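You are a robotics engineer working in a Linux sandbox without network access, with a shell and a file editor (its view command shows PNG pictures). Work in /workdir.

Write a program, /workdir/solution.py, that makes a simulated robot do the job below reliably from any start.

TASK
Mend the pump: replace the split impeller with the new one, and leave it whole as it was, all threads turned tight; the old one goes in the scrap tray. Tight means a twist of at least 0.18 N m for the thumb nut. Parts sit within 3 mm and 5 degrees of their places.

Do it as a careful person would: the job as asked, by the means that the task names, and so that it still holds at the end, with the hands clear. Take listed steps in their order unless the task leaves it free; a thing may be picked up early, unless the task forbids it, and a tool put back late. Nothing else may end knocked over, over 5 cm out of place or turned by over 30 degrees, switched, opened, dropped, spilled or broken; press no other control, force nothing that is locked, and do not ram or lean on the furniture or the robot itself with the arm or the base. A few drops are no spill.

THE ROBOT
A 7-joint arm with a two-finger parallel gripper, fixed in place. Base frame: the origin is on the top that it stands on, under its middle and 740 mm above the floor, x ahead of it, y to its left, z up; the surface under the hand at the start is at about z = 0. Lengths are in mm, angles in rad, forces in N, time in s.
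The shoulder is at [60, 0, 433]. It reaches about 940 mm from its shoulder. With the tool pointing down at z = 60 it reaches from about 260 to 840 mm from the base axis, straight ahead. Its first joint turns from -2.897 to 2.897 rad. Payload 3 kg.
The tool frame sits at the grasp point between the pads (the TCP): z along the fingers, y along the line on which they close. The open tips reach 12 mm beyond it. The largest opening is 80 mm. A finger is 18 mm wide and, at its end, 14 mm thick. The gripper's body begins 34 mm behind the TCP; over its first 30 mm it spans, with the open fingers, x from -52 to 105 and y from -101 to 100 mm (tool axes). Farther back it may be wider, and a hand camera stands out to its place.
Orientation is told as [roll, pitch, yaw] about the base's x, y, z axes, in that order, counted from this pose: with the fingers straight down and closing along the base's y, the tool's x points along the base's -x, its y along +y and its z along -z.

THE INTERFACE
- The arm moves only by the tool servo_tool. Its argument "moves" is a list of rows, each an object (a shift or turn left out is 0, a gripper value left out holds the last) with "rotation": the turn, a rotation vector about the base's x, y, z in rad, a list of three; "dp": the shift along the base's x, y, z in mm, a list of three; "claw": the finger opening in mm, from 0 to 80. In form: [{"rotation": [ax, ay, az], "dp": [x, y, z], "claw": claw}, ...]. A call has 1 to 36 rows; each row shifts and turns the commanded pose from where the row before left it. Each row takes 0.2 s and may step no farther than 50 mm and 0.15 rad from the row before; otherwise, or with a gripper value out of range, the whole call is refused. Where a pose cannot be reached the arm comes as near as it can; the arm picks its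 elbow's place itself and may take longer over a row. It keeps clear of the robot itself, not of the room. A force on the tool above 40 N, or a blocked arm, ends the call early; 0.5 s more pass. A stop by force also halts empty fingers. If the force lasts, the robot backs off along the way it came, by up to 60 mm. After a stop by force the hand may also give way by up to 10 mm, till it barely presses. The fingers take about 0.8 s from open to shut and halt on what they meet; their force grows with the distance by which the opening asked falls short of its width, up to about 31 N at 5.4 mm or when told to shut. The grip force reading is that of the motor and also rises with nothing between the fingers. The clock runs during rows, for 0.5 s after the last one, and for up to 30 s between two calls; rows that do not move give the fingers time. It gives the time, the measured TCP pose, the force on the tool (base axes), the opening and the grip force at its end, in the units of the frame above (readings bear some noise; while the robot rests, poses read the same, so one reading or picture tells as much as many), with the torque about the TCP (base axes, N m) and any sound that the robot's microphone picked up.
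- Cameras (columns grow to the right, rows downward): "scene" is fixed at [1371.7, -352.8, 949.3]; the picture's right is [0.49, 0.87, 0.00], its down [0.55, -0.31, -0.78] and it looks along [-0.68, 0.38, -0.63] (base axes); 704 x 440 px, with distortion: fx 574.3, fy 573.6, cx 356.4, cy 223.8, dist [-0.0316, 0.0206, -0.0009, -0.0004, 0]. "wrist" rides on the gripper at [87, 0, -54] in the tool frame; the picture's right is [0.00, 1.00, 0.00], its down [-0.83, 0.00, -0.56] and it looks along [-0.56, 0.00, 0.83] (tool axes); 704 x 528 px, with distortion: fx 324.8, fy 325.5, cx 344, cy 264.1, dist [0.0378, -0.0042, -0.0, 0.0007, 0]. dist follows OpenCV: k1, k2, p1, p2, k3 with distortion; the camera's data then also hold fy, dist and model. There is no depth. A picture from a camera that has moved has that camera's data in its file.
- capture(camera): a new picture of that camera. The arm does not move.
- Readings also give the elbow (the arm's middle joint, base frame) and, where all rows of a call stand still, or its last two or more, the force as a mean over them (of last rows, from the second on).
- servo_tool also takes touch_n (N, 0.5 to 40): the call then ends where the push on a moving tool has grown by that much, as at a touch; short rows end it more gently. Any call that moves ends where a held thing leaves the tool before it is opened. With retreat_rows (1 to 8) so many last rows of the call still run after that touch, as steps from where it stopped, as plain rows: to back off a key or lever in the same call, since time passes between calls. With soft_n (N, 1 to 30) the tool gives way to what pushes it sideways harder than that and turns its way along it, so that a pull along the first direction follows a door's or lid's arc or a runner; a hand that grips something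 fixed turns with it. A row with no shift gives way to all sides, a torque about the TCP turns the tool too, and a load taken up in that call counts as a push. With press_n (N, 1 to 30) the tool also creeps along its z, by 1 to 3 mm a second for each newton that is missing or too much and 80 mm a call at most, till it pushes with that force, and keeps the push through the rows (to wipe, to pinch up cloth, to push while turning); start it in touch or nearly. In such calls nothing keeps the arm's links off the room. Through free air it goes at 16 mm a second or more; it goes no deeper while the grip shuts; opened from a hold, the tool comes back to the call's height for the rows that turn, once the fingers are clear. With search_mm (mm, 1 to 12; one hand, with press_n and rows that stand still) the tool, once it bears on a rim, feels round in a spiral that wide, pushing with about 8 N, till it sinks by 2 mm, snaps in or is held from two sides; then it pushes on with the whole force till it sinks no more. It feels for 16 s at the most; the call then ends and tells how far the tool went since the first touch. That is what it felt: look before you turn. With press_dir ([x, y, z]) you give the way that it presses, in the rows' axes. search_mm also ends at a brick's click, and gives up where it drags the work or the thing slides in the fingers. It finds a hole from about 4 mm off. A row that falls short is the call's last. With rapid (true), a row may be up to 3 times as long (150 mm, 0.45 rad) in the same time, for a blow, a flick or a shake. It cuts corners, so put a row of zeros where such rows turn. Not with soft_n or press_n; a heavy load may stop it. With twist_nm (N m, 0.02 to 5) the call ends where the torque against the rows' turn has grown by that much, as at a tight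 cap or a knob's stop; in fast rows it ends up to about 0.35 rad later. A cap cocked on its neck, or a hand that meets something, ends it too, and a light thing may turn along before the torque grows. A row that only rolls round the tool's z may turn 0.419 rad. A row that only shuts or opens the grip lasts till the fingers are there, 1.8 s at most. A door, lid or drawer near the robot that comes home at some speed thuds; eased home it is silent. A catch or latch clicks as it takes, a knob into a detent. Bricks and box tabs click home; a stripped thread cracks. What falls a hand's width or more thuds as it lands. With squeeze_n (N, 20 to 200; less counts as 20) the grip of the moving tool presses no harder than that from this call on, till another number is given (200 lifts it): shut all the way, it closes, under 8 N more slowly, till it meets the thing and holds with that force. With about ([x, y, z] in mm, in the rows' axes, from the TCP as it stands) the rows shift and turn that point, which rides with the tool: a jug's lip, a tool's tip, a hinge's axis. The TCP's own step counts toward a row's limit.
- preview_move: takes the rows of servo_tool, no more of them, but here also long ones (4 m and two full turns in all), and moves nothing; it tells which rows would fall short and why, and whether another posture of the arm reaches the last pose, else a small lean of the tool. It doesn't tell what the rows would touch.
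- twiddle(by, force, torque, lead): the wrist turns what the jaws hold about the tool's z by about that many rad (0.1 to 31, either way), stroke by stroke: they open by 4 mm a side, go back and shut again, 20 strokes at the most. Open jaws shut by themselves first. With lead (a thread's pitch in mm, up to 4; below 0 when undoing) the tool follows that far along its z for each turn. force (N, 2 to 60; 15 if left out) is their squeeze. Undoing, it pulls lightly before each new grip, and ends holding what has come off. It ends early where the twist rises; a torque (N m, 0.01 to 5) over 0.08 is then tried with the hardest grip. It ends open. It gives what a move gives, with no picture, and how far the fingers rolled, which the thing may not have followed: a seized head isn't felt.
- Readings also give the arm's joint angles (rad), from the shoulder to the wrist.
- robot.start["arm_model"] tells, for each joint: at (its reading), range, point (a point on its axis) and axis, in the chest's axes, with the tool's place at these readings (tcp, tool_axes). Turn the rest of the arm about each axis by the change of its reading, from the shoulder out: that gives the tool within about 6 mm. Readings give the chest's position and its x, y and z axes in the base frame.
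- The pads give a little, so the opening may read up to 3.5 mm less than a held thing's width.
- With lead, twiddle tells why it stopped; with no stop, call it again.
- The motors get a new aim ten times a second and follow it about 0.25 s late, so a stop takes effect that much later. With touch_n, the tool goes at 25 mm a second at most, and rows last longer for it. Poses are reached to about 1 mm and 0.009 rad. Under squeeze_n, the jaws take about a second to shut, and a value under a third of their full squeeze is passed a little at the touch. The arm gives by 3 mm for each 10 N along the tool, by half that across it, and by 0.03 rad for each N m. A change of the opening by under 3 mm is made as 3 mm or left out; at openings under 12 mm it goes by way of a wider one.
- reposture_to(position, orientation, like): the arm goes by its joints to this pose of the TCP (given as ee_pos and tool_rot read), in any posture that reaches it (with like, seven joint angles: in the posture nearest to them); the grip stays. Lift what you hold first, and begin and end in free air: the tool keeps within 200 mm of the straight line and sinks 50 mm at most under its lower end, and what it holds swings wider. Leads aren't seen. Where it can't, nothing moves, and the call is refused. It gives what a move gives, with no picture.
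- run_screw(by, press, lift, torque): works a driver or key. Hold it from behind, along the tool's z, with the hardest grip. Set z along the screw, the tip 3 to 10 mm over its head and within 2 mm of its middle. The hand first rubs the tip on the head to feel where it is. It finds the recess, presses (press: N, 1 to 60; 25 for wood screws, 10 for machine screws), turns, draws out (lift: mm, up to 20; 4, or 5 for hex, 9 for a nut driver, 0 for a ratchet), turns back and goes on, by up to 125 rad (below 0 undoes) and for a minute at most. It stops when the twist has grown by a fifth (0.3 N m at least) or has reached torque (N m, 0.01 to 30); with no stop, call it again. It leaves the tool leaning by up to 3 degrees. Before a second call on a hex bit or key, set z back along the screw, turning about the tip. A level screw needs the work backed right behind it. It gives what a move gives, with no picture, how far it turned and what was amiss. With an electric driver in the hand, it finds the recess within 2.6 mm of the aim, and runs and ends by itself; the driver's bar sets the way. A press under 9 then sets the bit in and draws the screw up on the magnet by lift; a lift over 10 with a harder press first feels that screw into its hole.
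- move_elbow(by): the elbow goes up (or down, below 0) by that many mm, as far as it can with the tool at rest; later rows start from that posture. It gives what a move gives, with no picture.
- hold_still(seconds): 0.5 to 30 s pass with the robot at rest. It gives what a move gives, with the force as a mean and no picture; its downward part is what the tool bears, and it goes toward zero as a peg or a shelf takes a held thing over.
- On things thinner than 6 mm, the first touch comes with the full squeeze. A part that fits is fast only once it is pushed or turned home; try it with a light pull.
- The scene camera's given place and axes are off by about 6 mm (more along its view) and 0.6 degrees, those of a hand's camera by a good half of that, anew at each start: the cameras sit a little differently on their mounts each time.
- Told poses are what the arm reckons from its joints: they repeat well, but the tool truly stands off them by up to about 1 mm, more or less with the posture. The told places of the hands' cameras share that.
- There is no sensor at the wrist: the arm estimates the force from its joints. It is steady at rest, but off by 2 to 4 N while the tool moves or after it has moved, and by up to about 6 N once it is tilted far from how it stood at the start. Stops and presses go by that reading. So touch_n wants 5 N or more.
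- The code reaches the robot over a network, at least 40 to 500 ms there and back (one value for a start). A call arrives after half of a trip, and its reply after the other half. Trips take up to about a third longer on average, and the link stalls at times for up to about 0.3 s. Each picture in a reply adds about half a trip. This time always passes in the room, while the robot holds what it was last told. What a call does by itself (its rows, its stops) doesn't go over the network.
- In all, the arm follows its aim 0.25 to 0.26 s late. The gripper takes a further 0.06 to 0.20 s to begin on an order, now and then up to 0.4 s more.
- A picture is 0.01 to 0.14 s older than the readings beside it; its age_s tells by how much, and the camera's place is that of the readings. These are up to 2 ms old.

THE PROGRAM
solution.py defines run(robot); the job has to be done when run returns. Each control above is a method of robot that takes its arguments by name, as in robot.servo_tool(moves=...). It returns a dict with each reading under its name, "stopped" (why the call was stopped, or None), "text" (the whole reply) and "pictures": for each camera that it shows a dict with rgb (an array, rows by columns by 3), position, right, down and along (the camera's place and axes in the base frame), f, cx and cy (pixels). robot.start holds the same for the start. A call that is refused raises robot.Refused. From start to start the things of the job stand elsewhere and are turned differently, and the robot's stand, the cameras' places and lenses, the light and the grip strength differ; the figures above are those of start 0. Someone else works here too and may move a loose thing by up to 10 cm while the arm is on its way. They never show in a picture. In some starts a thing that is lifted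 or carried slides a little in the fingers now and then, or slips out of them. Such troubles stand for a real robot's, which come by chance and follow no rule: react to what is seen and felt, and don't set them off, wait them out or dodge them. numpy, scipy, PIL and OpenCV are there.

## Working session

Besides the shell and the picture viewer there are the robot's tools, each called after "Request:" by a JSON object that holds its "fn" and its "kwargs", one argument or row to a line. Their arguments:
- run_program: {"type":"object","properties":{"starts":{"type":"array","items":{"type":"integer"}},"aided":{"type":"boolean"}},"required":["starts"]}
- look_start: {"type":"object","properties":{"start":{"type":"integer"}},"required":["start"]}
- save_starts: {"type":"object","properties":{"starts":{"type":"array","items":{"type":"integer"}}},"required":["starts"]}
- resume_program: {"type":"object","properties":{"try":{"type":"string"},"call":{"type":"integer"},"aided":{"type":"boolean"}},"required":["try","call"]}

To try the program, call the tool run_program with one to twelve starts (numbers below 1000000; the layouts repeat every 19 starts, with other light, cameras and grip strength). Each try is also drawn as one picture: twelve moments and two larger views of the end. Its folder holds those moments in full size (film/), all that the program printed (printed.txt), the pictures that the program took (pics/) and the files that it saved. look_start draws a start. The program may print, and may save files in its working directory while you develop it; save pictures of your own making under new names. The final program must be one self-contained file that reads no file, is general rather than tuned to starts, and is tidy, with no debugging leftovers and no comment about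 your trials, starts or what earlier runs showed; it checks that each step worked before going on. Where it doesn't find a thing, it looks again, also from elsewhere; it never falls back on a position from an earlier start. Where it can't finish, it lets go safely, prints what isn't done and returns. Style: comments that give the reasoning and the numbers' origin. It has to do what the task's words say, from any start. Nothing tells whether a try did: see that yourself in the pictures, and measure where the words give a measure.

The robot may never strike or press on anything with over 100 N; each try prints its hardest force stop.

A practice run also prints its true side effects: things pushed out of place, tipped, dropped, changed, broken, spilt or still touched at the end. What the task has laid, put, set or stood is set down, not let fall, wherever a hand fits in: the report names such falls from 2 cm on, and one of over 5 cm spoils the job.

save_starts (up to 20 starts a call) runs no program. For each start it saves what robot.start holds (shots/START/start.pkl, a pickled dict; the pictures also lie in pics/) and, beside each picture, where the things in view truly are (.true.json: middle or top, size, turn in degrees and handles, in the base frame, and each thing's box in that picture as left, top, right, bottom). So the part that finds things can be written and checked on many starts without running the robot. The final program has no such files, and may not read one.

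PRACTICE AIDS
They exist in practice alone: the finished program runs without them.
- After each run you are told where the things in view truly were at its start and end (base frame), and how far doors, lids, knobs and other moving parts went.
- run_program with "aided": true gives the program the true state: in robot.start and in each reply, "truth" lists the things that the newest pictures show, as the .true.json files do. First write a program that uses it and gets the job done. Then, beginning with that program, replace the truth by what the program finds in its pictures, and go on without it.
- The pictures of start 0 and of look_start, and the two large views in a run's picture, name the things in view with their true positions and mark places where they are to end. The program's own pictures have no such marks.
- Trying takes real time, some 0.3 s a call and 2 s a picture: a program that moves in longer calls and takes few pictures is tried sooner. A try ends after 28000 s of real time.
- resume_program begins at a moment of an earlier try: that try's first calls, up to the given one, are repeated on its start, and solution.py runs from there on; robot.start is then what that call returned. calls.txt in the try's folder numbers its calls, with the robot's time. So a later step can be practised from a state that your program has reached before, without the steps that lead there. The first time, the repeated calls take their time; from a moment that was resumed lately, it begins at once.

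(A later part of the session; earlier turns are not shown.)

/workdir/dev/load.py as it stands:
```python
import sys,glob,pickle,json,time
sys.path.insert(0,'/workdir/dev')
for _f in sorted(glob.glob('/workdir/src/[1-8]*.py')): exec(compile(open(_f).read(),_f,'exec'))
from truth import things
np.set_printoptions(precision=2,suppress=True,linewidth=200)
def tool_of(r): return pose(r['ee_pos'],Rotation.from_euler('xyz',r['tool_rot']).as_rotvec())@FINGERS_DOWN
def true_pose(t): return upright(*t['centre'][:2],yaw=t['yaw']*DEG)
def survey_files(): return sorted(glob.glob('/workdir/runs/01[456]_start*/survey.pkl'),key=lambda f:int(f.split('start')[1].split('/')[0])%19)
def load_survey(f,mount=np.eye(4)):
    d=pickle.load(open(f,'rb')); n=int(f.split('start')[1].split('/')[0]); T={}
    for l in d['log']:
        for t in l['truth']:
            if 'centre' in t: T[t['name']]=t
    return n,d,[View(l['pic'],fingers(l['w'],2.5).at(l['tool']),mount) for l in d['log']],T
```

```bash
cd /workdir && cat src/40_arm.py src/50_bench.py
```

```text
# --------------------------------------------------------------------------
# Moving
# --------------------------------------------------------------------------

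class Trouble(Exception):
    """A step did not go as it should."""


SHOULDER = np.array([60.0, 0.0, 433.0])
# The hand's twist is its yaw against the direction in which the arm points. The last joint
# lets it go from -2.08 to 3.65 rad; 0.3 is kept free at each end for the elbow's wandering.
TWIST_MIDDLE, TWIST_SPAN = 0.785, 2.56
HIGH = 380.0  # at this height of the TCP the hand clears everything, the 265 mm tall leaflet too
STILL = {'dp': [0, 0, 0]}


def stance(tool):
    """A tool pose as (radius, direction, height, twist, lean about x, lean about y). Straight lines
    in these numbers go round the robot, and never through the last joint's stop."""
    x, y, _ = tool[:3, 3] - SHOULDER
    lean = np.cross((0, 0, 1), -tool[:3, 2]) / np.sinc(lean_of(tool) / np.pi)
    direction = np.arctan2(y, x)
    twist = yaw_of(pose(turn=-lean) @ tool @ FINGERS_DOWN) - direction
    return np.array([np.hypot(x, y), direction, tool[2, 3], wrap(twist - TWIST_MIDDLE) + TWIST_MIDDLE, *lean[:2]])


def twist_of(tool):
    return stance(tool)[3]


def bearing(T):
    """The radius and direction of a place, seen from the shoulder."""
    return stance(pose(T[:3, 3]) @ FINGERS_DOWN)[:2]


def tool_at(radius, direction, height, twist, lean_x=0.0, lean_y=0.0):
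    at = SHOULDER[0] + radius * np.cos(direction), radius * np.sin(direction), height
    return pose(at, (lean_x, lean_y, 0)) @ upright(yaw=direction + twist) @ FINGERS_DOWN


def wrist_of(tool):
    """The wrist's middle: by the arm's model, 207 mm behind the TCP and 88 mm in toward the robot."""
    along = tool[:3, 2]
    outward = np.cross(along, np.cross((0, 0, 1), tool[:3, 3] - SHOULDER))
    return tool[:3, 3] - 207 * along - 88 * outward / np.linalg.norm(outward)


def within_reach(tool):
    """The arm's two long links hold the wrist from 212 to 719 mm off the shoulder.
    Leaning by more than 55 degrees would bring the wrist down on the table."""
    return (lean_of(tool) < 55 * DEG and 200 < np.linalg.norm(wrist_of(tool) - SHOULDER) < 708
            and abs(twist_of(tool) - TWIST_MIDDLE) < TWIST_SPAN)


def rows_along(poses, stride=40.0, turn=0.14):
    """servo_tool's rows through these poses: at most `stride` mm and `turn` rad each."""
    rows = []
    for a, b in zip(poses, poses[1:]):
        shift, rotation = b[:3, 3] - a[:3, 3], turn_of(b @ inverse(a))
        n = max(1, int(np.ceil(max(np.linalg.norm(shift) / stride, np.linalg.norm(rotation) / turn))))
        rows += [{'dp': list(shift / n), 'rotation': list(rotation / n)}] * n
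    return rows


def between(A, B):
    """Poses from A to B, evenly spaced in stance and about one row apart."""
    a, b = stance(A), stance(B)
    length = np.linalg.norm([b[0] - a[0], (b[1] - a[1]) * max(a[0], b[0]), b[2] - a[2]])
    turn = abs(b[1] + b[3] - a[1] - a[3]) + np.linalg.norm(b[4:] - a[4:])
    n = max(1, int(np.ceil(max(length / 38, turn / 0.135))))
    return [tool_at(*c) for c in np.linspace(a, b, n + 1)]


def clearance(tool, opening, points, load=NOTHING):
    """How much room the hand has to these points and to the table, beyond what it should have: 1.5 mm for
    the fingers and their load, whose places are known well, and 9 mm for the body and the wrist (3 mm to
    the table, which is known exactly). What the fingers lack counts fourfold, so that -5 still means clear."""
    near = points[np.abs(points - tool[:3, 3]).max(1) < 330]
    own = np.vstack([apply(inverse(tool), near), [0, 0, 500]])
    own = own[(np.abs(own[:, :2]).max(1) < 150) & (own[:, 2] > -190)]
    tips, wrist = fingers(opening), wrist_of(tool)
    low_tips, low_body = (apply(tool, shape.corners())[:, 2].min() for shape in (tips, PALM))
    fine = min((tips + load).distance(own).min(), low_tips, low_body - 1.5) - 1.5
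    round_wrist = min(np.linalg.norm(near - wrist, axis=1).min(initial=500) - 100, wrist[2] - 65)
    return min(4 * fine, min(PALM.distance(own).min(), round_wrist) - 9)


class Arm:
    def __init__(self, robot):
        self.robot = robot
        self.read(robot.start)

    def read(self, reply):
        turn = Rotation.from_euler('xyz', reply['tool_rot']).as_rotvec()
        self.tool = pose(reply['ee_pos'], turn) @ FINGERS_DOWN
        self.opening, self.torque = reply['grip_width'], reply['moment'][2]

    def run(self, rows, **options):
        """Send rows, 36 a call. Returns why they were stopped, or None."""
        for k in range(0, len(rows), 36):
            try:
                reply = self.robot.servo_tool(moves=rows[k:k + 36], **options)
            except self.robot.Refused as refusal:
                raise Trouble(f'a move was refused ({refusal})')
            self.read(reply)
            if reply['stopped']:
                return reply['stopped']
        return None

    def can_reach(self, tool):
        """within_reach() is only rough for a leaning hand, so then the robot is asked."""
        if lean_of(tool) < 0.3:
            return True
        above = raised(tool, 120)
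        way = between(self.tool, above)[:-1:3] + [above, tool]
        return 'fall short' not in self.robot.preview_move(moves=rows_along(way, 1000, 3))['text']

    def follow(self, *legs, stride=40.0):
        """Go through free air along lists of poses, halting between them so that no corner is cut."""
        rows, last = [], self.tool
        for leg in filter(None, legs):
            rows += rows_along([last] + leg, stride) + [STILL]
            last = leg[-1]
        stopped = self.run(rows + [STILL])
        off = inverse(last) @ self.tool
        if stopped or np.linalg.norm(off[:3, 3]) > 20 or np.linalg.norm(turn_of(off)) > 0.15:
            raise Trouble(f'the arm did not get where it was sent ({stopped or "out of reach"})')

    def trim(self, goal):
        """A short move that ends on the goal. The joints stick by up to 1 mm, so it is tried again."""
        for _ in range(3):
            self.follow([goal])
            if np.linalg.norm(self.tool[:3, 3] - goal[:3, 3]) < 0.6:
                break

    def feel(self, goal, stride=2.5, touch=12):
        """Go slowly toward the goal, and stop at a touch. The force reading wanders by 4 N while the
        arm moves, so less than 10 N would stop it in mid-air. Returns how far it fell short."""
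        self.run(rows_along([self.tool, goal], stride), touch_n=touch)
        return np.linalg.norm(goal[:3, 3] - self.tool[:3, 3])

    def grip(self, opening):
        self.run([{'claw': opening}])

    def roll(self, angle, rise=0.0, first=(), step=0.4, **options):
        """After the rows `first`, turn the hand about the vertical. A row that only rolls may turn 0.419 rad."""
        n = max(1, int(np.ceil(abs(angle) / step)))
        stopped = self.run(list(first) + [{'rotation': [0, 0, angle / n], 'dp': [0, 0, rise / n]}] * n, **options)
        if stopped:
            raise Trouble(f'the hand was stopped in turning ({stopped})')


# --------------------------------------------------------------------------
# What is where
# --------------------------------------------------------------------------

Grasp = namedtuple('Grasp', 'pose width')  # the tool's pose in a part's frame, and the part's width there
SPARE = 17.0  # the fingers open this much wider than what they take


class Thing:
    """Something loose. It looks the same after a turn by `period` (0: by any angle)."""

    def __init__(self, name, shape, colour, period):
        self.name, self.shape, self.colour, self.period = name, shape, colour, period
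        self.skin, self.corners = shape.skin(4), shape.corners()
        size = np.ptp(self.corners, axis=0)
        self.radius, self.middle = size[:2].mean() / 2, np.array([0, 0, size[2] / 2])
        self.pose, self.lost = None, True  # while it is lost, the pose tells where to start looking

    def rested(self, T, place):
        """T shifted so that the thing rests on this place."""
        return shifted(T, place - np.r_[apply(T, self.middle)[:2], apply(T, self.corners)[:, 2].min()])

    def lies(self, tilt=0, floor=0.0):
        """Poses in which it rests on a floor at the origin, tilted by so many degrees in any direction."""
        flat = tilt in (0, 180)
        spins = np.arange(0, max(self.period, 1e-3), (12 if flat else 30) * DEG)
        return [self.rested(upright(yaw=yaw * DEG) @ pose(turn=(0, tilt * DEG, 0)) @ upright(yaw=spin), (0, 0, floor))
                for spin in spins for yaw in ([0] if flat else range(0, 360, 20))]


class Part(Thing):
    """A part of the pump. `seat` is its place in the pump's frame, and `entry` how far above that it comes
    off its studs or shaft. It is taken by its `head`, or by its `foot` when it lies upside down: each is
    the TCP's height on it and its width there. `ways` are the hand's usual yaws on it, in degrees."""

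    def __init__(self, name, shape, colour, period, seat, entry, head, foot, ways=range(0, 360, 30)):
        super().__init__(name, shape, colour, period)
        self.seat, self.entry, self.head, self.foot, self.ways = seat, entry, head, foot, ways

    def grasps(self, pitch=0.0, turns=(0,), backs=(0,)):
        """Grasps with the hand pitched to either side about the line between its pads,
        turned off the usual ways by `turns` and drawn back by `backs`."""
        height, width = self.foot
        if pitch < 100 * DEG:  # the tips' lowest corner stays as high as in a straight grasp
            height, width = self.head[0] + 9.5 * np.sin(pitch) - 12 * (1 - np.cos(pitch)), self.head[1]
        return [Grasp(upright(z=height, yaw=(way + turn) * DEG) @ FINGERS_DOWN @ pose(turn=(0, side, 0))
                      @ upright(z=-back), width)
                for way in self.ways for turn in turns for side in {pitch, -pitch} for back in backs]

    def allows(self, grasp):
        """Whether the hand can shut there without meeting the rest of the part."""
        hand = fingers(grasp.width) + fingers(grasp.width + SPARE) + PALM
        return hand.distance(apply(inverse(grasp.pose), self.skin)).min() > 0.2


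class Bench:
    """The robot's picture of the table, and the looking and moving that keep it true."""

    def __init__(self, robot):
        self.robot, self.arm = robot, Arm(robot)
        self.mount, self.wood = np.eye(4), None  # the hand camera's seat, and the table's tone in it
        self.pump = self.leaflet = None
        self.bare = self.top = None  # the cells of PLAN that are free, and those on the table
        self.fixed = STAND.skin(12)  # points on all that is to stay where it is
        self.held = self.in_hand = None
        # The fingertips reach 12 mm past the TCP. Each grip keeps them just clear of what lies below:
        # the cover's pipe (nuts), the cover's disc, the motor's top (chamber) and the vanes.
        self.nuts = [Part('thumb nut', NUT, RED, 0, stud @ upright(z=102), 12.5, (29.5, 26), (2, 17.2))
                     for stud in STUDS]
        self.cover = Part('inlet cover', COVER, CREAM, np.pi, upright(z=96), 18.5, (20, 26.5), (1, 52),
                          (15, 45, 75, 195, 225, 255))
        self.chamber = Part('pump chamber', CHAMBER, GREY, 2 * np.pi, upright(z=70), 44.5, (22, 52), (4, 52),
                            (20, 45, 200, 225))
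        self.old, self.new = (Part(name, impeller(colour), colour, 60 * DEG, upright(z=73), 13.4, (26.6, 14), (1, 36))
                              for name, colour in (('split impeller', BROWN), ('new impeller', PALE)))
        self.tray = Thing('scrap tray', TRAY, DARK, np.pi)
        self.things = self.nuts + [self.cover, self.chamber, self.old, self.new, self.tray]

    # ---- what is known

    def placed(self, without=None):
        return [thing for thing in self.things if not thing.lost and thing not in (without, self.held)]

    def load(self):
        """The held part's shape in the tool's frame."""
        return self.held.shape.at(self.in_hand) if self.held else NOTHING

    def known(self, without=None):
        """The shapes of all that is known, where it is."""
        shapes = [thing.shape.at(thing.pose) for thing in self.placed(without)] + [MOTOR.at(self.pump)]
        if self.leaflet is not None:
            shapes.append(LEAFLET.at(self.leaflet))
        if self.held is not without:
            shapes.append(self.load().at(self.arm.tool))
        return sum(shapes, NOTHING)

    def obstacles(self, without=None):
        return np.vstack([self.fixed] + [apply(thing.pose, thing.skin) for thing in self.placed(without)])

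    def is_on_pump(self, thing):
        return gap(thing.pose, self.pump) < 65 and thing.pose[2, 3] > 55

    def off_seat(self, part):
        """The part's pose, told from its seat."""
        return inverse(self.pump @ part.seat) @ part.pose

    def is_home(self, part):
        """Within the 3 mm and 5 degrees asked for, less what the pictures may be off."""
        off = self.off_seat(part)
        spin = abs(wrap(yaw_of(off), part.period)) if part.period else 0
        return np.hypot(*off[:2, 3]) < 2.3 and abs(off[2, 3]) < 2 and max(tilt_of(off), spin) < 4 * DEG

    def is_in_tray(self, thing):
        x, y, z = apply(inverse(self.tray.pose) @ thing.pose, thing.middle)
        return abs(x) < 52 and abs(y) < 37 and z < 28

    # ---- getting about

    def travel(self, goal):
        """Go up, across and down to the goal, no higher than leaves 8 mm of extra room all the way. Across,
        hand and load stay above anything loose (a cotton reel is 56 mm tall), wherever it has been moved to.
        A load goes at 100 mm/s: should it slip out, it then lands near by and mostly on its foot."""
        start, points, load = self.arm.tool, self.obstacles(), self.load()
        routes = []
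        for height in np.arange(min(max(start[2, 3], goal[2, 3], 100), 400), 420, 20):
            across = between(raised(start, height - start[2, 3]), raised(goal, height - goal[2, 3]))
            routes.append((min(clearance(T, self.arm.opening, points, load) for T in across), across))
            if routes[-1][0] > 8:
                break
        room, across = max(routes, key=lambda item: item[0])
        if room < 0:
            raise Trouble('there is no free way for the hand')
        self.arm.follow(across[:1], across[1:], [goal], stride=20 if self.held else 40)

    def look(self, hiding=NOTHING):
        """A picture of the hand's camera. Until its seat is known, the fingers may show 2.5 mm off."""
        picture = self.robot.capture(camera='wrist')['pictures']['wrist']
        hand = fingers(self.arm.opening, 2.5 if self.pump is None else 1.5) + hiding
        view = View(picture, hand.at(self.arm.tool), self.mount, self.wood)
        if self.wood is not None:
            self.wood = view.wood
        return view

    def look_round(self, radius, direction, height):
        """Four pictures, a quarter turn of the hand apart; from higher up if the hand has no room to turn."""
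        twists, points, radius = [-1.55, 0.0, 1.57, 3.1], self.obstacles(), np.clip(radius, 325, 720)
        if twist_of(self.arm.tool) > TWIST_MIDDLE:
            twists.reverse()
        while height < HIGH and any(clearance(tool_at(radius, direction, height, twist), self.arm.opening, points,
                                              self.load()) < 10 for twist in np.arange(0, 6.3, 0.3)):
            height += 20
        views = []
        for twist in twists:
            self.travel(tool_at(radius, direction, height, twist))
            views.append(self.look(self.load()))
        return views

    # ---- the first look over the table

    def survey(self):
        """Find the pump, settle the camera's seat on it, and map the table."""
        arm, pictures = self.arm, self.robot.start['pictures']
        first = [View(pictures['scene']), View(pictures['wrist'], fingers(arm.opening, 2.5).at(arm.tool))]
        hints = [bearing(T) for score, T in pump_guesses(first)[:1] if score > 0.35]
        for radius, direction in hints + [(600, a) for a in (0.3, 1.1, 1.9, -0.5, -1.3)]:
            # Off the pump's axis, so that these views and the near ones don't all turn about one line.
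            views = self.look_round(radius + (70 if radius < 470 else -70), direction, HIGH)
            if any(score > 0.35 and self.calibrate([guess], views, (10, 10, 8, 8, 6, 6, 4, 4, 3, 2))
                   for score, guess in pump_guesses(views)[:4]):
                break
        else:
            raise Trouble('the pump was not found')
        self.wood = np.median([view.wood for view in views], axis=0)
        views += self.look_round(*bearing(self.pump), 215)
        # Only the outlet and the arrow tell the pump's front from its back.
        if not self.calibrate([self.pump, self.pump @ upright(yaw=np.pi)], views, (6, 6, 4, 3, 2, 1.5)):
            raise Trouble('the pump does not look as it should')
        for part in self.nuts + [self.cover, self.chamber, self.old]:
            part.pose, part.lost = self.pump @ part.seat, False
        newest = views
        for station in self.stations() + [None]:
            self.bare, self.top = bare_table(views)
            if self.leaflet is None:
                self.leaflet = find_leaflet(views, self.bare, self.top)
            missing = [thing for thing in (self.tray, self.new) if thing.lost and not self.spot(thing, newest)]
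            if not missing:
                break
            if station is None:
                raise Trouble(f'the {missing[0].name} was not found')
            newest = self.look_round(*station)
            views = views + newest
        self.fixed = np.vstack([self.fixed, clutter(views, self.known() + STAND), MOTOR.at(self.pump).skin(4)]
                               + ([] if self.leaflet is None else [LEAFLET.at(self.leaflet).skin(7)]))

    def stations(self):
        """Places from which, taken together, the hand sees all of the table that it can reach."""
        return [(620, np.clip(bearing(self.pump)[1] + a, -2.4, 2.4), HIGH) for a in (0, -0.55, 0.55, -1.1, 1.1)]

    def calibrate(self, guesses, views, reaches):
        """Fit the whole pump and the camera's seat together. The seat is said to be off by some 3 mm
        (more along the view) and 0.3 degrees. False if too few of the pump's edges are there."""
        fits = [fit(WHOLE_PUMP, T, (6, 6, 0.7, 0.002, 0.002, 0.08), views, reaches=reaches,
                    mount_spread=(2, 2, 4, 0.005, 0.005, 0.005)) for T in guesses]
        T, found, mount = max(fits, key=lambda item: item[1])
        if found > 0.55:
            self.pump, self.mount = T, self.mount @ mount
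            for view in views:
                view.camera = view.camera @ mount
        return found > 0.55

    # ---- finding things again

    def guesses(self, thing, views, known, fallen):
        """Likely poses of a thing, each with the spread of its fit. What has fallen may lie any way up
        (leaning on an edge, on its side, on its rim and head, on its head), on the pump too."""
        tall = Shape([solid for solid in known.solids if solid.colour not in (BLUE, DARK)])  # all but plate and tray
        standing = outline_guesses(thing, thing.lies(), 0.7, self.top, views, known, tall)
        guesses = [(score, T, (4, 4, 0.7, 0.01, 0.01, 0.15)) for score, T in standing[:6]]
        if not fallen:
            return guesses
        alike = Shape([solid for solid in known.solids if solid.colour in (thing.colour, PALE)])
        over_pump = np.linalg.norm(PLAN - self.pump[:3, 3], axis=2) < 55
        floors = [(3, 4, self.top, tall), (thing.seat[2, 3], 12, over_pump, alike), (STUD_TIP, 12, over_pump, alike)]
        for floor, spread, area, blind in floors:
            for tilt in (0, 25, 80, 140, 180):
                found = outline_guesses(thing, thing.lies(tilt, floor), spread, area, views, known, blind)
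                guesses += [(score, T, (4, 4, spread, 0.15, 0.15, 0.15)) for score, T in found[:3]]
        guesses = sorted(guesses, key=lambda item: -item[0])[:24]
        return guesses + [(0.7, raised(self.pump @ thing.seat @ upright(yaw=spin), lift), (3, 3, 5, 0.1, 0.1, 0.15))
                          for lift in np.arange(0, thing.entry + 1, 6)
                          for spin in (np.arange(3) * 20 * DEG if 0 < thing.period < 2 else [0])]

    def spot(self, thing, views, fallen=False):
        """Search these views for a thing. A guess is rated by its outline, its edges and its colour together."""
        known, merit, best = self.known(thing), 0.0, None
        for score, T, spread in self.guesses(thing, views, known, fallen):
            T, found, _ = fit(thing.shape, T, spread, views, known, (8, 6, 4, 3, 2, 1.5), pose(apply(T, thing.middle)))
            rating = found ** 2 * np.sqrt(score * colour_match(thing.shape.at(T), views, known))
            if rating > merit:
                merit, best = rating, T
        if merit < 0.2:  # the thing itself rates 0.3 and more, look-alikes less than 0.2
            return False
        if thing.pose is not None and thing.period:  # of the poses that look alike, keep the nearest to the last
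            off = yaw_of(inverse(thing.pose) @ best)
            best = best @ upright(yaw=wrap(off, thing.period) - off)
        thing.pose, thing.lost = levelled(best) if tilt_of(best) < 3 * DEG else best, False
        return True

    def search(self, thing):
        """Look for a lost thing round the place where it was last, then from higher up, then all over the
        table. Other things near it are looked over as well: one of them may have been moved or hit."""
        near = bearing(thing.pose)
        for station in [(*near, 180), (*near, HIGH)] + self.stations():
            views = self.look_round(*station)
            if self.spot(thing, views, fallen=thing is not self.tray):
                for other in self.placed(thing):
                    if gap(other.pose, self.arm.tool) < 200 and other.pose[2, 3] < 20:
                        self.sight(other, views)
                return
        raise Trouble(f'the {thing.name} cannot be found')

    def match(self, thing, views, guesses, spread, axes=None):
        """Fit a thing from each guess till one fits well. Returns the best pose, or None."""
        others, best = self.known(thing), (0.0, None)
        for guess in guesses:
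            T, found, _ = fit(thing.shape, guess, spread, views, others, (10, 7, 5, 3, 2, 1.5), axes)
            if found > best[0] and colour_match(thing.shape.at(T), views, others) > 0.2:
                best = found, T
            if best[0] > 0.62:
                break
        return best[1] if best[0] > 0.42 else None

    def refit_pump(self, views):
        """The arm's told pose is off by up to 1 mm, and differently in each posture. So the pump is placed
        anew in each near picture, along with what sits on it."""
        riders = [thing for thing in self.placed() if self.is_on_pump(thing)]
        shape = sum((thing.shape.at(inverse(self.pump) @ thing.pose) for thing in riders), MOTOR)
        T, found, _ = fit(shape, self.pump, (1, 1, 0.4, 0.001, 0.001, 0.008), views,
                          self.load().at(self.arm.tool), (5, 4, 3, 2, 1.5))
        if found > 0.4:
            for thing in riders:
                thing.pose = levelled(T) @ inverse(self.pump) @ thing.pose
            self.pump = levelled(T)

    def sight(self, thing, views):
        """Update the pose of a thing that ought to be in these near views. False if it isn't there."""
        if self.is_on_pump(thing):
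            self.refit_pump(views)
            if self.is_home(thing):
                return True
        standing = tilt_of(thing.pose) < 3 * DEG
        spread = (3, 3, 0.2, 1e-3, 1e-3, 0.1) if standing else (3, 3, 0.5, 0.05, 0.05, 0.1)
        guesses = [shifted(thing.pose, (x, y, 0)) for x, y in ((0, 0), (4, 0), (-4, 0), (0, 4), (0, -4))]
        T = self.match(thing, views, guesses, spread, pose(apply(thing.pose, thing.middle)))
        if T is not None:
            thing.pose = levelled(T) if standing else T
        return T is not None or self.spot(thing, views)

    def sight_held(self, view):
        """Update the held part's pose in the hand. It stays midway between the pads, but may have slid along
        them, spun, or swung about the line between them. A swing under 3 degrees is within the fit's error."""
        tool, part = self.arm.tool, self.held
        changes = [((0, 0, 0), 0, 0), ((0, 0, 5), 0, 0), ((4, 0, 0), 0, 0), ((-4, 0, 0), 0, 0), ((0, 0, 10), 0, 0),
                   *(((0, 0, 2), swing, 0) for swing in (0.17, -0.17, 0.35, -0.35)),
                   *(((0, 0, 2), 0, spin) for spin in (0.2, -0.2, 0.4, -0.4) if part.period)]
        guesses = [tool @ pose(shift, (0, swing, 0)) @ self.in_hand @ upright(yaw=spin) for shift, swing, spin in changes]
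        T = self.match(part, [view], guesses, (2, 0.7, 3, 0.002, 0.05, 0.05), tool)
        if T is None:
            raise Trouble(f'the {part.name} cannot be made out in the hand')
        swing = turn_of(inverse(tool) @ T @ inverse(self.in_hand))[1]
        if abs(swing) < 3 * DEG:
            T, _, _ = fit(part.shape, tool @ pose(turn=(0, -swing, 0)) @ inverse(tool) @ T,
                          (0.5, 0.5, 1, 1e-3, 1e-3, 0.02), [view], self.known(part), (4, 3, 2, 1.5), tool)
        self.in_hand = inverse(tool) @ T
```

```bash
cd /workdir && cat src/60_job.py
```

```text
# --------------------------------------------------------------------------
# Handling the parts
# --------------------------------------------------------------------------

HOVER = 45.0  # from so high above its grip, the hand sees a whole part ahead of the fingers
CRAMPED = -5.0  # the least clearance() that is taken where there is no better


class Hands(Bench):
    """Taking, carrying and putting down. Each step raises Trouble if it did not work."""

    def __init__(self, robot):
        super().__init__(robot)
        self.width = 26.0  # of the part that is being handled, where the fingers take it

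    # ---- choosing poses

    def room_at(self, tool, width, points):
        """The room for the open hand to go down to this pose; far below zero if the arm can't reach it."""
        room = 12.0 if within_reach(tool) else -100.0
        for up in (0, HOVER / 2):
            if room > CRAMPED:
                room = min(room, clearance(raised(tool, up), width + SPARE, points))
        return room

    def roomiest(self, groups, points, allowed=lambda choice: True):
        """`groups` are lists of (choice, tool pose, width), the most wanted list first. Returns the best choice
        of the first list in which the hand has its room; failing that, the least cramped of all; or None."""
        twist, cramped = twist_of(self.arm.tool), []
        for group in groups:
            rated = [(self.room_at(tool, width, points), choice, tool) for choice, tool, width in group]
            rated = [option for option in rated if option[0] > CRAMPED and allowed(option[1])]
            for room, choice, tool in sorted(rated, key=lambda o: abs(twist_of(o[2]) - twist) - o[0])[:8]:
                if room > 0 and self.arm.can_reach(tool):
                    return choice
            cramped += [option for option in rated if option[0] <= 0]
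        cramped.sort(key=lambda option: -option[0])
        return next((choice for _, choice, tool in cramped[:8] if self.arm.can_reach(tool)), None)

    def choose_grasp(self, part, goals):
        """A straight grasp that also suits one of the poses that the part is to go to, if there is one. Else
        the hand is pitched as little as gets it to the part, which may stand in a corner or have fallen over."""
        points, tilt = self.obstacles(part), tilt_of(part.pose)

        def lists():
            for wanted in (4, 0):
                yield [grasp for grasp in part.grasps()
                       if any(self.room_at(goal @ grasp.pose, grasp.width, points) > wanted for goal in goals)]
            yield part.grasps()
            for pitch in np.arange(0, 181, 5) * DEG:
                if abs(pitch - tilt) < 55 * DEG:
                    yield part.grasps(pitch, range(-15, 15, 5), (0, 3, 6) if tilt > 45 * DEG else (0,))

        groups = ([(grasp, part.pose @ grasp.pose, grasp.width) for grasp in grasps] for grasps in lists())
        grasp = self.roomiest(groups, points, part.allows)
        if grasp is None:
            raise Trouble(f'there is no room to take the {part.name}')
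        return grasp

    def choose_goal(self, lists):
        """Of these lists of poses for the held part, the pose that suits the hand best, or None."""
        groups = ([(goal, goal @ inverse(self.in_hand), self.width) for goal in goals] for goals in lists)
        return self.roomiest(groups, self.obstacles())

    def choose_place(self, part, places):
        """A pose for the held part on one of these places: upright if the hand can manage, else as nearly so as
        it can. Let go like that, the part either rocks onto its foot or falls over and is easier to right."""
        def tilted(angle):
            return inverse(self.in_hand) @ pose(turn=(0, angle, 0)) @ self.in_hand

        goal = self.choose_goal([part.rested(upright(yaw=yaw * DEG) @ tilted(side * DEG), place)
                                 for yaw in range(0, 360, 20) for side in {angle, -angle}]
                                for angle in range(0, 130, 5) for place in places)
        if goal is None:
            raise Trouble(f'there is no room to put the {part.name} down')
        return goal

    def free_spots(self):
        """Places to set a part aside, best first: near the pump, in easy reach, well clear of all
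        else, and so far from the table's edge and the leaflet that the hand can turn freely there."""
        taken = ~self.bare
        for thing in self.placed():
            cells = np.rint((apply(thing.pose, thing.skin)[:, 1::-1] - PLAN[0, 0, :2]) / CELL).astype(int)
            taken[tuple(cells.clip(0, len(PLAN) - 1).T)] = True
        room = ndimage.distance_transform_edt(~taken) * CELL
        inside = ndimage.distance_transform_edt(self.top) * CELL
        radius = np.linalg.norm(PLAN[..., :2] - SHOULDER[:2], axis=2)
        cost = (np.linalg.norm(PLAN - self.pump[:3, 3], axis=2) + 6 * np.maximum(85 - room, 0)
                + 2 * np.maximum(150 - inside, 0) + 2 * np.maximum(radius - 620, 0))
        if self.leaflet is not None:
            cost += 2 * np.maximum(150 - LEAFLET.at(self.leaflet).distance(PLAN), 0)
        cost[(room < 60) | (radius < 330) | (radius > 720)] = np.inf  # the chamber's ears reach 49 mm out
        spots = []
        while len(spots) < 5 and np.isfinite(cost.min()):
            spots.append(PLAN[np.unravel_index(cost.argmin(), cost.shape)])
            cost[np.linalg.norm(PLAN - spots[-1], axis=2) < 70] = np.inf
        return spots

    # ---- taking

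    def holds(self):
        """The pads give, so the opening reads up to 3.5 mm less than the part is wide."""
        return -4.5 < self.arm.opening - self.width < 2.5

    def check_grip(self, part):
        if not self.holds():
            raise Trouble(f'the {part.name} is not between the fingers')

    def reach(self, part, choose):
        """Bring the open fingers round the part, in the grasp that choose() gives. The part is looked at from
        above and again between the fingers, because someone may have moved it meanwhile."""
        arm = self.arm
        for _ in range(4):
            before, (grasp, self.width) = part.pose, choose()
            arm.grip(self.width + SPARE)
            self.travel(raised(part.pose @ grasp, HOVER))
            if not self.sight(part, [self.look()]):
                break
            if gap(before, part.pose) > 6:
                continue
            arm.trim(raised(part.pose @ grasp, HOVER - 15))
            before = part.pose
            if arm.feel(part.pose @ grasp, stride=4) > 3 or not self.sight(part, [self.look()]) or gap(before, part.pose) > 4:
                break
            return arm.trim(part.pose @ grasp)
        raise Trouble(f'the fingers did not get round the {part.name}')

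    def pick(self, part, goals):
        """Take a part and lift it, feeling for a snag till it is off its studs or shaft."""
        arm = self.arm
        self.reach(part, lambda: self.choose_grasp(part, goals))
        arm.grip(0)
        self.check_grip(part)
        rise = max(part.entry + 6 - self.off_seat(part)[2, 3], 10) if self.is_on_pump(part) else 10
        self.held, self.in_hand = part, inverse(arm.tool) @ part.pose
        if arm.feel(raised(arm.tool, rise), stride=4, touch=16) > 4 and self.holds():
            self.let_go(part)
            raise Trouble(f'the {part.name} does not come up')
        self.check_grip(part)

    # ---- putting down

    def carry(self, part, goal, above):
        """Bring the held part over the goal, and see how it now sits in the hand."""
        self.travel(raised(goal, above) @ inverse(self.in_hand))
        self.check_grip(part)
        view = self.look()
        self.sight_held(view)
        return view

    def let_go(self, part):
        """Take the push off the part, open, rise, and look at it."""
        arm = self.arm
        part.pose, self.held = arm.tool @ self.in_hand, None
        arm.run([{'dp': [0, 0, 1.0]}, {'claw': self.width + SPARE}])
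        arm.follow([raised(arm.tool, HOVER)])
        return [self.look()]

    def set_down(self, part, place):
        """Lower the held part onto the place below it, 1.5 mm farther than it should take, so that it can't drop."""
        arm, goal = self.arm, self.choose_place(part, [place])
        tool = goal @ inverse(self.in_hand)
        arm.follow(between(arm.tool, raised(tool, arm.tool[2, 3] - tool[2, 3]))[1:], [raised(tool, 14)], stride=20)
        arm.feel(raised(tool, -1.5))
        self.check_grip(part)
        views = self.let_go(part)
        if tilt_of(goal) < 20 * DEG:
            part.pose = part.rested(levelled(goal), place)
        if not self.sight(part, views):
            raise Trouble(f'the {part.name} is not where it was put')
        return views

    def place_under(self, part, goal):
        return np.r_[apply(goal, part.middle)[:2], apply(goal, part.corners)[:, 2].min()]

    def is_clear(self, place, radius, colour, view):
        """Whether the floor round a place shows nothing but its own colour, but for specks of 200 mm^2 in all."""
        cells = PLAN[np.linalg.norm(PLAN[..., :2] - place[:2], axis=2) < radius] + (0, 0, place[2])
        return (looks_of(colour, cells, [view], self.load().at(self.arm.tool)) < 0.1).sum() * CELL ** 2 < 200

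    def park(self, part):
        """Set the held part down on a free spot, having seen that nothing has been moved onto it."""
        for _ in range(4):
            goal = self.choose_place(part, self.free_spots())
            place = self.place_under(part, goal)
            if self.is_clear(place, 50, WOOD, self.carry(part, goal, 70)):
                return self.set_down(part, place)
            self.bare[np.linalg.norm(PLAN - place, axis=2) < 50] = False
        raise Trouble(f'there is no free place for the {part.name}')

    def scrap(self, part):
        """Set the held part down in the tray, as near to its middle as the arm reaches."""
        tray = self.tray
        for _ in range(4):
            if tray.lost:
                self.search(tray)
            before = tray.pose
            # These keep an impeller 10 mm off the tray's walls.
            places = [(x, y, TRAY_FLOOR) for x in (0, -15, 15, -30, 30) for y in (0, -15, 15)]
            goal = self.choose_place(part, apply(before, sorted(places, key=np.linalg.norm)))
            view, place = self.carry(part, goal, 70), self.place_under(part, goal)
            tray.lost = not self.sight(tray, [view]) or not self.is_clear(place, 25, DARK, view)
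            if not tray.lost and gap(before, tray.pose) < 6:
                if not (self.sight(tray, self.set_down(part, place)) and self.is_in_tray(part)):
                    tray.lost = True
                    raise Trouble(f'the {part.name} is not in the tray')
                return
        raise Trouble('the tray is not where it was seen')

    # ---- fitting

    def seats(self, part):
        """Where a part may sit. An impeller has six like ways; all else goes back just as it was."""
        return [self.pump @ part.seat @ upright(yaw=k * part.period) for k in range(6 if part is self.new else 1)]

    def offer(self, part, seat):
        """Line the held part up just over its studs or shaft; `seat` is in the pump's frame. Part and
        pump are seen in one picture, so what is wrong with the camera's place drops out."""
        arm = self.arm
        view = self.carry(part, self.pump @ seat, part.entry + 12)
        for _ in range(4):
            self.refit_pump([view])
            goal = raised(self.pump @ seat, part.entry + 4) @ inverse(self.in_hand)
            if lean_of(goal) > 6 * DEG:
                raise Trouble(f'the {part.name} has swung in the fingers')
            far = gap(goal, arm.tool) > 1.5 or np.linalg.norm(turn_of(goal @ inverse(arm.tool))) > 0.025
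            arm.trim(goal)
            if not far:
                break
            view = self.look()
            self.sight_held(view)

    def check_home(self, part, seat, views):
        """See that a part which has been let go sits on its seat."""
        part.pose = self.pump @ seat
        self.refit_pump(views)
        guesses = [raised(self.pump @ seat, lift) for lift in (0, 4, 8)]
        T = self.match(part, views, guesses, (0.3, 0.3, 2, 0.005, 0.005, 0.05))
        if T is not None:
            part.pose = T
        if T is None or not self.is_home(part):
            raise Trouble(f'the {part.name} is not on its seat')

    def seat(self, part, seat):
        """Lower the held part over its studs or shaft. If it catches, lift it and line it up anew."""
        arm = self.arm
        for _ in range(3):
            self.offer(part, seat)
            short = arm.feel(raised(self.pump @ seat, -1.5) @ inverse(self.in_hand), touch=14)
            self.check_grip(part)
            if short < 4.5:
                return self.check_home(part, seat, self.let_go(part))
            arm.feel(raised(self.pump @ seat, part.entry + 7) @ inverse(self.in_hand), stride=4, touch=16)
        raise Trouble(f'the {part.name} does not go home')

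    # ---- threads

    def hand_at_nut(self, nut, lift, twist):
        """The tool on the nut's stud, with the nut `lift` above its seat."""
        seat = self.pump @ nut.seat
        return tool_at(*bearing(seat), seat[2, 3] + lift + nut.head[0], twist)

    def swing(self, nut):
        """The two twists between which the hand swings at this nut: half a turn, or less if room is short."""
        points, twists = self.obstacles(nut), TWIST_MIDDLE + np.arange(-11, 12) * 0.2
        rooms = np.array([self.room_at(self.hand_at_nut(nut, 0, twist), nut.head[1], points) for twist in twists])
        for steps in (16, 12, 8, 5):
            k = max(range(len(twists) - steps),
                    key=lambda k: rooms[k:k + steps + 1].min() - 0.1 * abs(twists[k] + 0.1 * steps - TWIST_MIDDLE))
            if rooms[k:k + steps + 1].min() > CRAMPED:
                return twists[k], twists[k + steps]
        raise Trouble('there is no room to turn the thumb nut')

    def stroke(self, nut, lift, start, end):
        """Open, swing to `start`, take hold and turn to `end`, following the thread. Returns the thread's travel."""
        arm, travel = self.arm, (end - start) * PITCH / (2 * np.pi)
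        twist = twist_of(arm.tool)
        if abs(start - twist) > 0.1:
            centred = rows_along([arm.tool, self.hand_at_nut(nut, lift, twist)])
            arm.roll(start - twist, first=[{'claw': self.width + SPARE}] + centred)
        arm.roll(end - start, travel, rows_along([arm.tool, self.hand_at_nut(nut, lift, start)]) + [{'claw': 0}])
        self.check_grip(nut)
        return travel

    def unscrew(self, nut):
        """Turn the nut off its stud and lift it. A light pull shows whether it is free."""
        arm, (start, end) = self.arm, self.swing(nut)
        lift = max(self.off_seat(nut)[2, 3], 0)
        self.reach(nut, lambda: Grasp(inverse(nut.pose) @ self.hand_at_nut(nut, lift, start), nut.head[1]))
        while lift < 3 * THREAD:
            lift += self.stroke(nut, min(lift, THREAD), start, end)
            nut.pose = raised(self.pump @ nut.seat, min(lift, THREAD))
            if lift > THREAD + 0.2 * PITCH:
                in_hand = inverse(arm.tool) @ nut.pose
                if arm.feel(raised(arm.tool, 6), stride=2) < 2:
                    self.held, self.in_hand = nut, in_hand
                    arm.feel(raised(arm.tool, 8), stride=4, touch=16)
                    return self.check_grip(nut)
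        raise Trouble('the thumb nut does not come off')

    def twist_taken(self):
        """Turn the gripped nut on by 0.3 rad, and tell with what torque. One reading scatters by 0.1 N m,
        so six are taken. (A stop by twist_nm would let the hand spring back and undo the nut a little.)"""
        torques = []
        for _ in range(6):
            self.arm.roll(-0.05)
            torques.append(self.arm.torque)
        return np.mean(torques)

    def screw_on(self, nut):
        """Start the held nut on its stud under a light push, run it down, and tighten it."""
        arm, (end, start) = self.arm, self.swing(nut)
        yaw = yaw_of(inverse(self.pump @ nut.seat) @ self.hand_at_nut(nut, 0, start) @ self.in_hand)
        seat = nut.seat @ upright(yaw=yaw)
        self.offer(nut, seat)
        arm.feel(raised(self.pump @ seat, THREAD - 2) @ inverse(self.in_hand), stride=2)
        self.check_grip(nut)
        axis = apply(arm.tool @ self.in_hand, (0, 0, nut.head[0])) - arm.tool[:3, 3]
        arm.roll(end - twist_of(arm.tool), step=0.14, press_n=7, about=list(axis))
        self.check_grip(nut)
        nut.pose, self.held, lift = arm.tool @ self.in_hand, None, THREAD
        # The pads slip on the knob at about 0.4 N m, which keeps the thread from harm. 0.27 N m
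        # is the 0.18 asked for, plus twice the error of twist_taken().
        while lift > PITCH or self.twist_taken() < 0.27:
            if lift < -4 * PITCH:
                raise Trouble('the thumb nut does not get tight')
            lift += self.stroke(nut, max(lift, 0), start, end + 0.3)
        arm.grip(self.width + SPARE)
        arm.follow([raised(arm.tool, HOVER)])
        self.check_home(nut, seat, [self.look()])


# --------------------------------------------------------------------------
# The job
# --------------------------------------------------------------------------

class Job(Hands):
    """Each step starts from how things stand, so after a mishap it can simply be tried again."""

    def take(self, part, goals=()):
        if self.held is part:
            return
        off = self.off_seat(part)
        if part in self.nuts and np.hypot(*off[:2, 3]) < 3 and abs(off[2, 3]) < THREAD + 1:
            self.unscrew(part)
        else:
            self.pick(part, goals)

    def take_off(self, part):
        if self.held is part or self.is_on_pump(part):
            self.take(part)
            self.park(part)

    def throw_out(self, part):
        """One that has slipped and fallen into the tray stays there."""
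        if self.held is part or not self.is_in_tray(part):
            self.take(part)
            self.scrap(part)

    def put_on(self, part):
        """A part that could only be had with the hand pitched is first set down where there is room to take it straight."""
        if self.held is not part and part not in self.nuts and self.is_home(part):
            return
        for _ in range(4):
            self.take(part, [] if part in self.nuts else self.seats(part))
            if lean_of(self.in_hand) < 5 * DEG:
                if part in self.nuts:
                    return self.screw_on(part)
                goal = self.choose_goal([self.seats(part)])
                if goal is not None:
                    return self.seat(part, inverse(self.pump) @ goal)
            self.park(part)
        raise Trouble(f'the {part.name} cannot be held so that it fits')

    def back_off(self, part):
        """After a mishap: get clear. Unless the part is still in the hand, it has to be looked for."""
        arm = self.arm
        if self.held and not self.holds():
            part.pose, self.held = arm.tool @ self.in_hand, None
        if not self.held:
            part.lost = True
            arm.grip(max(arm.opening, self.width + SPARE))
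        arm.feel(raised(arm.tool, np.clip(180 - arm.tool[2, 3], 1, 70)), stride=5, touch=20)

    def persist(self, step, part):
        for tries_left in reversed(range(8)):
            if part.lost:
                self.search(part)
            try:
                return step(part)
            except Trouble:
                self.back_off(part)
                if not tries_left:
                    raise

    def inspect(self):
        """A last look at the pump and into the tray."""
        views = self.look_round(*bearing(self.pump), 215)
        for part in [self.chamber, self.cover] + self.nuts:
            self.check_home(part, part.seat, views)

    def leave(self):
        """Put down what is still held, and take the hand well clear."""
        try:
            if self.held:
                self.park(self.held)
        finally:
            self.arm.run(rows_along([self.arm.tool, raised(self.arm.tool, max(300 - self.arm.tool[2, 3], 0))]))

    def mend(self):
        """The steps of the leaflet, in its order."""
        steps = ([('find the pump, the new impeller and the tray', self.survey)]
                 + [(f'take off the {part.name}', self.persist, self.take_off, part)
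                    for part in self.nuts + [self.cover, self.chamber]]
                 + [('put the split impeller in the tray', self.persist, self.throw_out, self.old)]
                 + [(f'fit the {part.name}', self.persist, self.put_on, part)
                    for part in [self.new, self.chamber, self.cover] + self.nuts]
                 + [('see that the pump is whole', self.inspect)])
        for k, (_, step, *arguments) in enumerate(steps):
            try:
                step(*arguments)
            except Trouble as trouble:
                print(f'Stopped, because {trouble}. Not done:', '; '.join(name for name, *_ in steps[k:]))
                return
        print('The pump is mended.')


def run(robot):
    job = Job(robot)
    job.mend()
    try:
        job.leave()
    except Trouble as trouble:
        print(f'Not done: put down the last part, because {trouble}')
```

```bash
cd /workdir && cat src/90_dev.py build.sh dev/lg.sh dev/state.py && ./build.sh && ls runs | tail -20
```

```text
# ======================= DEVELOPMENT LOGGING ONLY =======================
import pickle, time, traceback, functools
_L = open('log.txt', 'w'); _S = dict(depth=0, n=0, truth=[], job=None, calls=0, time=0)
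np.set_printoptions(precision=2, suppress=True, linewidth=250)
def _log(*a): print('  ' * _S['depth'] + ' '.join(str(x) for x in a), file=_L, flush=True)
def _p(T): return 'None' if T is None else f"{T[:3,3].round(1)} yaw {yaw_of(T)/DEG:.1f} tilt {tilt_of(T)/DEG:.1f}"
def _short(a):
    if isinstance(a, Thing): return a.name
    if isinstance(a, Grasp): return f'{_p(a.pose)} w {a.width}'
    if isinstance(a, np.ndarray) and a.shape == (4, 4): return _p(a)
    if isinstance(a, (float, np.floating)): return f'{a:.2f}'
    if isinstance(a, (list, tuple)): return '(' + ','.join(_short(x) for x in a[:3]) + ')' if len(a) < 4 else f'[{len(a)}]'
    if isinstance(a, (int, str, bool, np.bool_, type(None))): return str(a)
    return '.'
def _trace(cls, name, quiet=False):
    f = getattr(cls, name)
    @functools.wraps(f)
    def g(self, *a, **k):
        if not quiet: _log(f'{name}({", ".join(_short(x) for x in a)}) call {_S["calls"]} t {_S["time"]}')
        _S['depth'] += 1
        try: r = f(self, *a, **k)
        except Trouble as e:
            if not getattr(e, 'told', 0): _log('!! TROUBLE', e); e.told = 1; print('!', name, str(e)[:75])
            raise
        finally: _S['depth'] -= 1
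        if quiet: _log(f'{name}({", ".join(_short(x) for x in a[:1])}) ->', _short(r))
        return r
    setattr(cls, name, g)
for _n in 'survey search reach pick carry let_go set_down park scrap offer check_home seat unscrew screw_on take_off throw_out put_on back_off inspect leave'.split(): _trace(Job, _n)
for _n in 'stroke match choose_goal choose_grasp swing calibrate twist_taken is_clear'.split(): _trace(Job, _n, True)
_fit = fit
def fit(shape, guess, spread, views, *a, **k):
    r = _fit(shape, guess, spread, views, *a, **k)
    if not _S.get('finding'): _log(f'~fit {r[1]:.2f} moved {(r[0]-guess)[:3,3].round(1)} {(turn_of(r[0]@inverse(guess))/DEG).round(1)}')
    return r
_spot = Bench.spot
def _spot2(self, thing, views, fallen=False):
    _S['finding'] = 1; t = time.process_time(); r = _spot(self, thing, views, fallen); _S['finding'] = 0
    _log(f'SPOT {thing.name} views {len(views)} fallen {fallen} ->', r, _p(thing.pose) if r else '', f'cpu {time.process_time()-t:.1f}',
         *[f"| T {x['centre']} yaw {x['yaw']} tilt {x.get('tilt')}" for x in _S['truth'] or [] if x['name'] == thing.name and 'centre' in x]); return r
Bench.spot = _spot2
_look = Bench.look
def _look2(self, *a):
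    v = _look(self, *a); _S['n'] += 1
    pic = dict(_S['pic']); ok, png = cv2.imencode('.png', pic.pop('rgb'))
    pickle.dump(dict(pic=pic, png=png, tool=self.arm.tool, w=self.arm.opening, mount=self.mount, wood=self.wood, truth=_S['truth'], pump=self.pump, leaflet=self.leaflet,
                     things=[(t.name, t.pose, t.lost) for t in self.things], held=self.things.index(self.held) if self.held else None, in_hand=self.in_hand), open(f'v{_S["n"]:03d}.pkl', 'wb'))
    tcp = self.arm.tool[:3, 3]
    near = sorted([t for t in _S['truth'] or [] if 'centre' in t], key=lambda t: np.linalg.norm(np.array(t['centre']) - tcp))[:1]
    _log(f'LOOK {_S["n"]} (call {_S["calls"]})', *[f"T: {t['name']} {t['centre'][:2]} z {t.get('foot_top_z')} yaw {t['yaw']} tilt {t.get('tilt')}" for t in near])
    return v
Bench.look = _look2
_held = Bench.sight_held
def _held2(self, view):
    a = self.in_hand; r = _held(self, view); b = self.in_hand
    _log('IN HAND', b[:3, 3].round(1), 'change', (b - a)[:3, 3].round(1), (turn_of(b @ inverse(a)) / DEG).round(1)); return r
Bench.sight_held = _held2
class _Robot:
    def __init__(self, robot): self.r, self.start, self.Refused = robot, robot.start, robot.Refused
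    def __getattr__(self, name):
        def f(**k):
            o = getattr(self.r, name)(**k); _S['calls'] += 1
            if name == 'capture': _S['pic'] = o['pictures'][k['camera']]; _S['truth'] = o.get('truth'); return o
            if name == 'preview_move': _log('preview', o['text'][:100].replace('\n', ' ')); return o
            _S['time'] = o['time']; rows = k.get('moves', [])
            d = sum((np.array(r.get('dp', (0, 0, 0)), float) for r in rows), np.zeros(3))
            extra = [l for l in o['text'].split('\n') if l.startswith(('out of reach', 'heard', 'stopped')) or ':' not in l or 'search' in l or 'felt' in l]
            _log(f'>{_S["calls"]}', name if name != 'servo_tool' else '', len(rows), d.round(1), {a: b for a, b in k.items() if a != 'moves'} or '', '->', o['ee_pos'], o['tool_rot'], 'w', o['grip_width'], 'F', o['contact_force'], 'Mz', o['moment'][2],
                 'q3', o['joint angles'][2], 'q7', o['joint angles'][6], *['## ' + e[:150] for e in extra])
            return o
        return f
_run = run
def run(robot):
    t = time.process_time()
    try: _run(_Robot(robot))
    except Exception: _log(traceback.format_exc()); print(traceback.format_exc()[-600:])
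    _log('cpu', time.process_time() - t)
#!/bin/sh
cd /workdir
if [ "$1" = final ]; then cat src/[1-8]*.py > solution.py; else cat src/*.py > solution.py; fi
python3 -m py_compile solution.py && wc -l solution.py; rm -rf __pycache__; date
#!/bin/bash
# lg.sh run 'from-regex' nlines [occurrence]
f=runs/$1/log.txt; n=$(grep -n -- "$2" $f | sed -n ${4:-1}p | cut -d: -f1); tail -n +$n $f | sed 's/^ *//; s/ q3 .* q7 [-0-9.]*//' | cut -c1-${W:-170} | head -$3
exec(open('/workdir/dev/load.py').read())
import pickle, glob
np.set_printoptions(precision=2, suppress=True, linewidth=200)
NEW = False
def rec(run, n):
    global NEW; NEW = int(run[:3]) > 21
    return pickle.load(open(f'/workdir/runs/{run}/v{n:03d}.pkl', 'rb'))
def count(run): return len(glob.glob(f'/workdir/runs/{run}/v*.pkl'))
def view_of(d, mount=None, wood='own'):
    pic = dict(d['pic']); pic['rgb'] = cv2.imdecode(d['png'], 1)
    v = View(pic, fingers(d['w'], spare=2.5).at(d['tool']), d['mount'] if mount is None else mount, d['wood'] if isinstance(wood, str) else wood)
    v.rgb = pic['rgb']; return v
class _FakeRobot:
    start = dict(tool_rot=[0, 0, 0], ee_pos=[500, 0, 300], grip_width=80, moment=[0, 0, 0], **{'joint angles': [0] * 7})
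def set_state(job, d):
    job.arm.tool, job.arm.opening, job.mount, job.wood, job.pump, job.leaflet = d['tool'], d['w'], d['mount'], d['wood'], d['pump'], d['leaflet']
    for t, (_, p, o) in zip(job.things, d['things']): t.pose, t.lost = p, (o if d.get('v2', True) and NEW else p is None)
    job.held = None if d['held'] is None else job.things[d['held']]; job.in_hand = d['in_hand']
def job_at(run, n, survey=True):
    job = Job(_FakeRobot())
    if survey:
        first = next(k for k in range(9, 40) if rec(run, k)['things'][0][1] is not None)
        d = rec(run, first); set_state(job, d)
        views = job.views = [view_of(rec(run, k), d['mount']) for k in range(first - 8, first)]
        job.bare, job.top = bare_table(views)
        job.clutter = clutter(views, job.known() + STAND)
        job.fixed = np.vstack([job.fixed, job.clutter, MOTOR.at(job.pump).skin(4)] + ([] if job.leaflet is None else [LEAFLET.at(job.leaflet).skin(7)]))
    set_state(job, rec(run, n)); return job
def P(T): return 'None' if T is None else f"{T[:3,3].round(1)} yaw {yaw_of(T)/DEG:.1f} tilt {tilt_of(T)/DEG:.1f}"
def draw(view, shape=None, others=NOTHING, at=None, size=90, scale=4):
    img = view.rgb; c = view.size // 2 if at is None else view.project(np.array(at, float)).astype(int)
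    M = np.float32([[scale, 0, scale * (size - c[0])], [0, scale, scale * (size - c[1])]])
    out = cv2.warpAffine(img, M, (2 * size * scale, 2 * size * scale), flags=cv2.INTER_CUBIC)
    if shape is not None:
        pts, _ = shape.curves(view.eye); pts = pts[~(shape + others + view.hand).hides(view.eye, pts)]
        for u, v in view.project(pts): cv2.circle(out, (int(round(scale * (u - c[0] + size))), int(round(scale * (v - c[1] + size)))), 1, (0, 255, 0), -1)
    return out
def save(imgs, cols=None):
    cols = cols or len(imgs); imgs = imgs + [imgs[0] * 0] * (-len(imgs) % cols)
    cv2.imwrite('/workdir/dev/m.png', np.vstack([np.hstack(imgs[k:k + cols]) for k in range(0, len(imgs), cols)])[..., ::-1])
1552 solution.py
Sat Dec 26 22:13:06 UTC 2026
016_start33
016_start35
016_start36
016_start37
017_start0
018_start0
019_start1
019_start10
019_start11
019_start12
019_start2
019_start3
019_start4
019_start5
019_start6
019_start7
019_start8
019_start9
020_start0
021_start0
```

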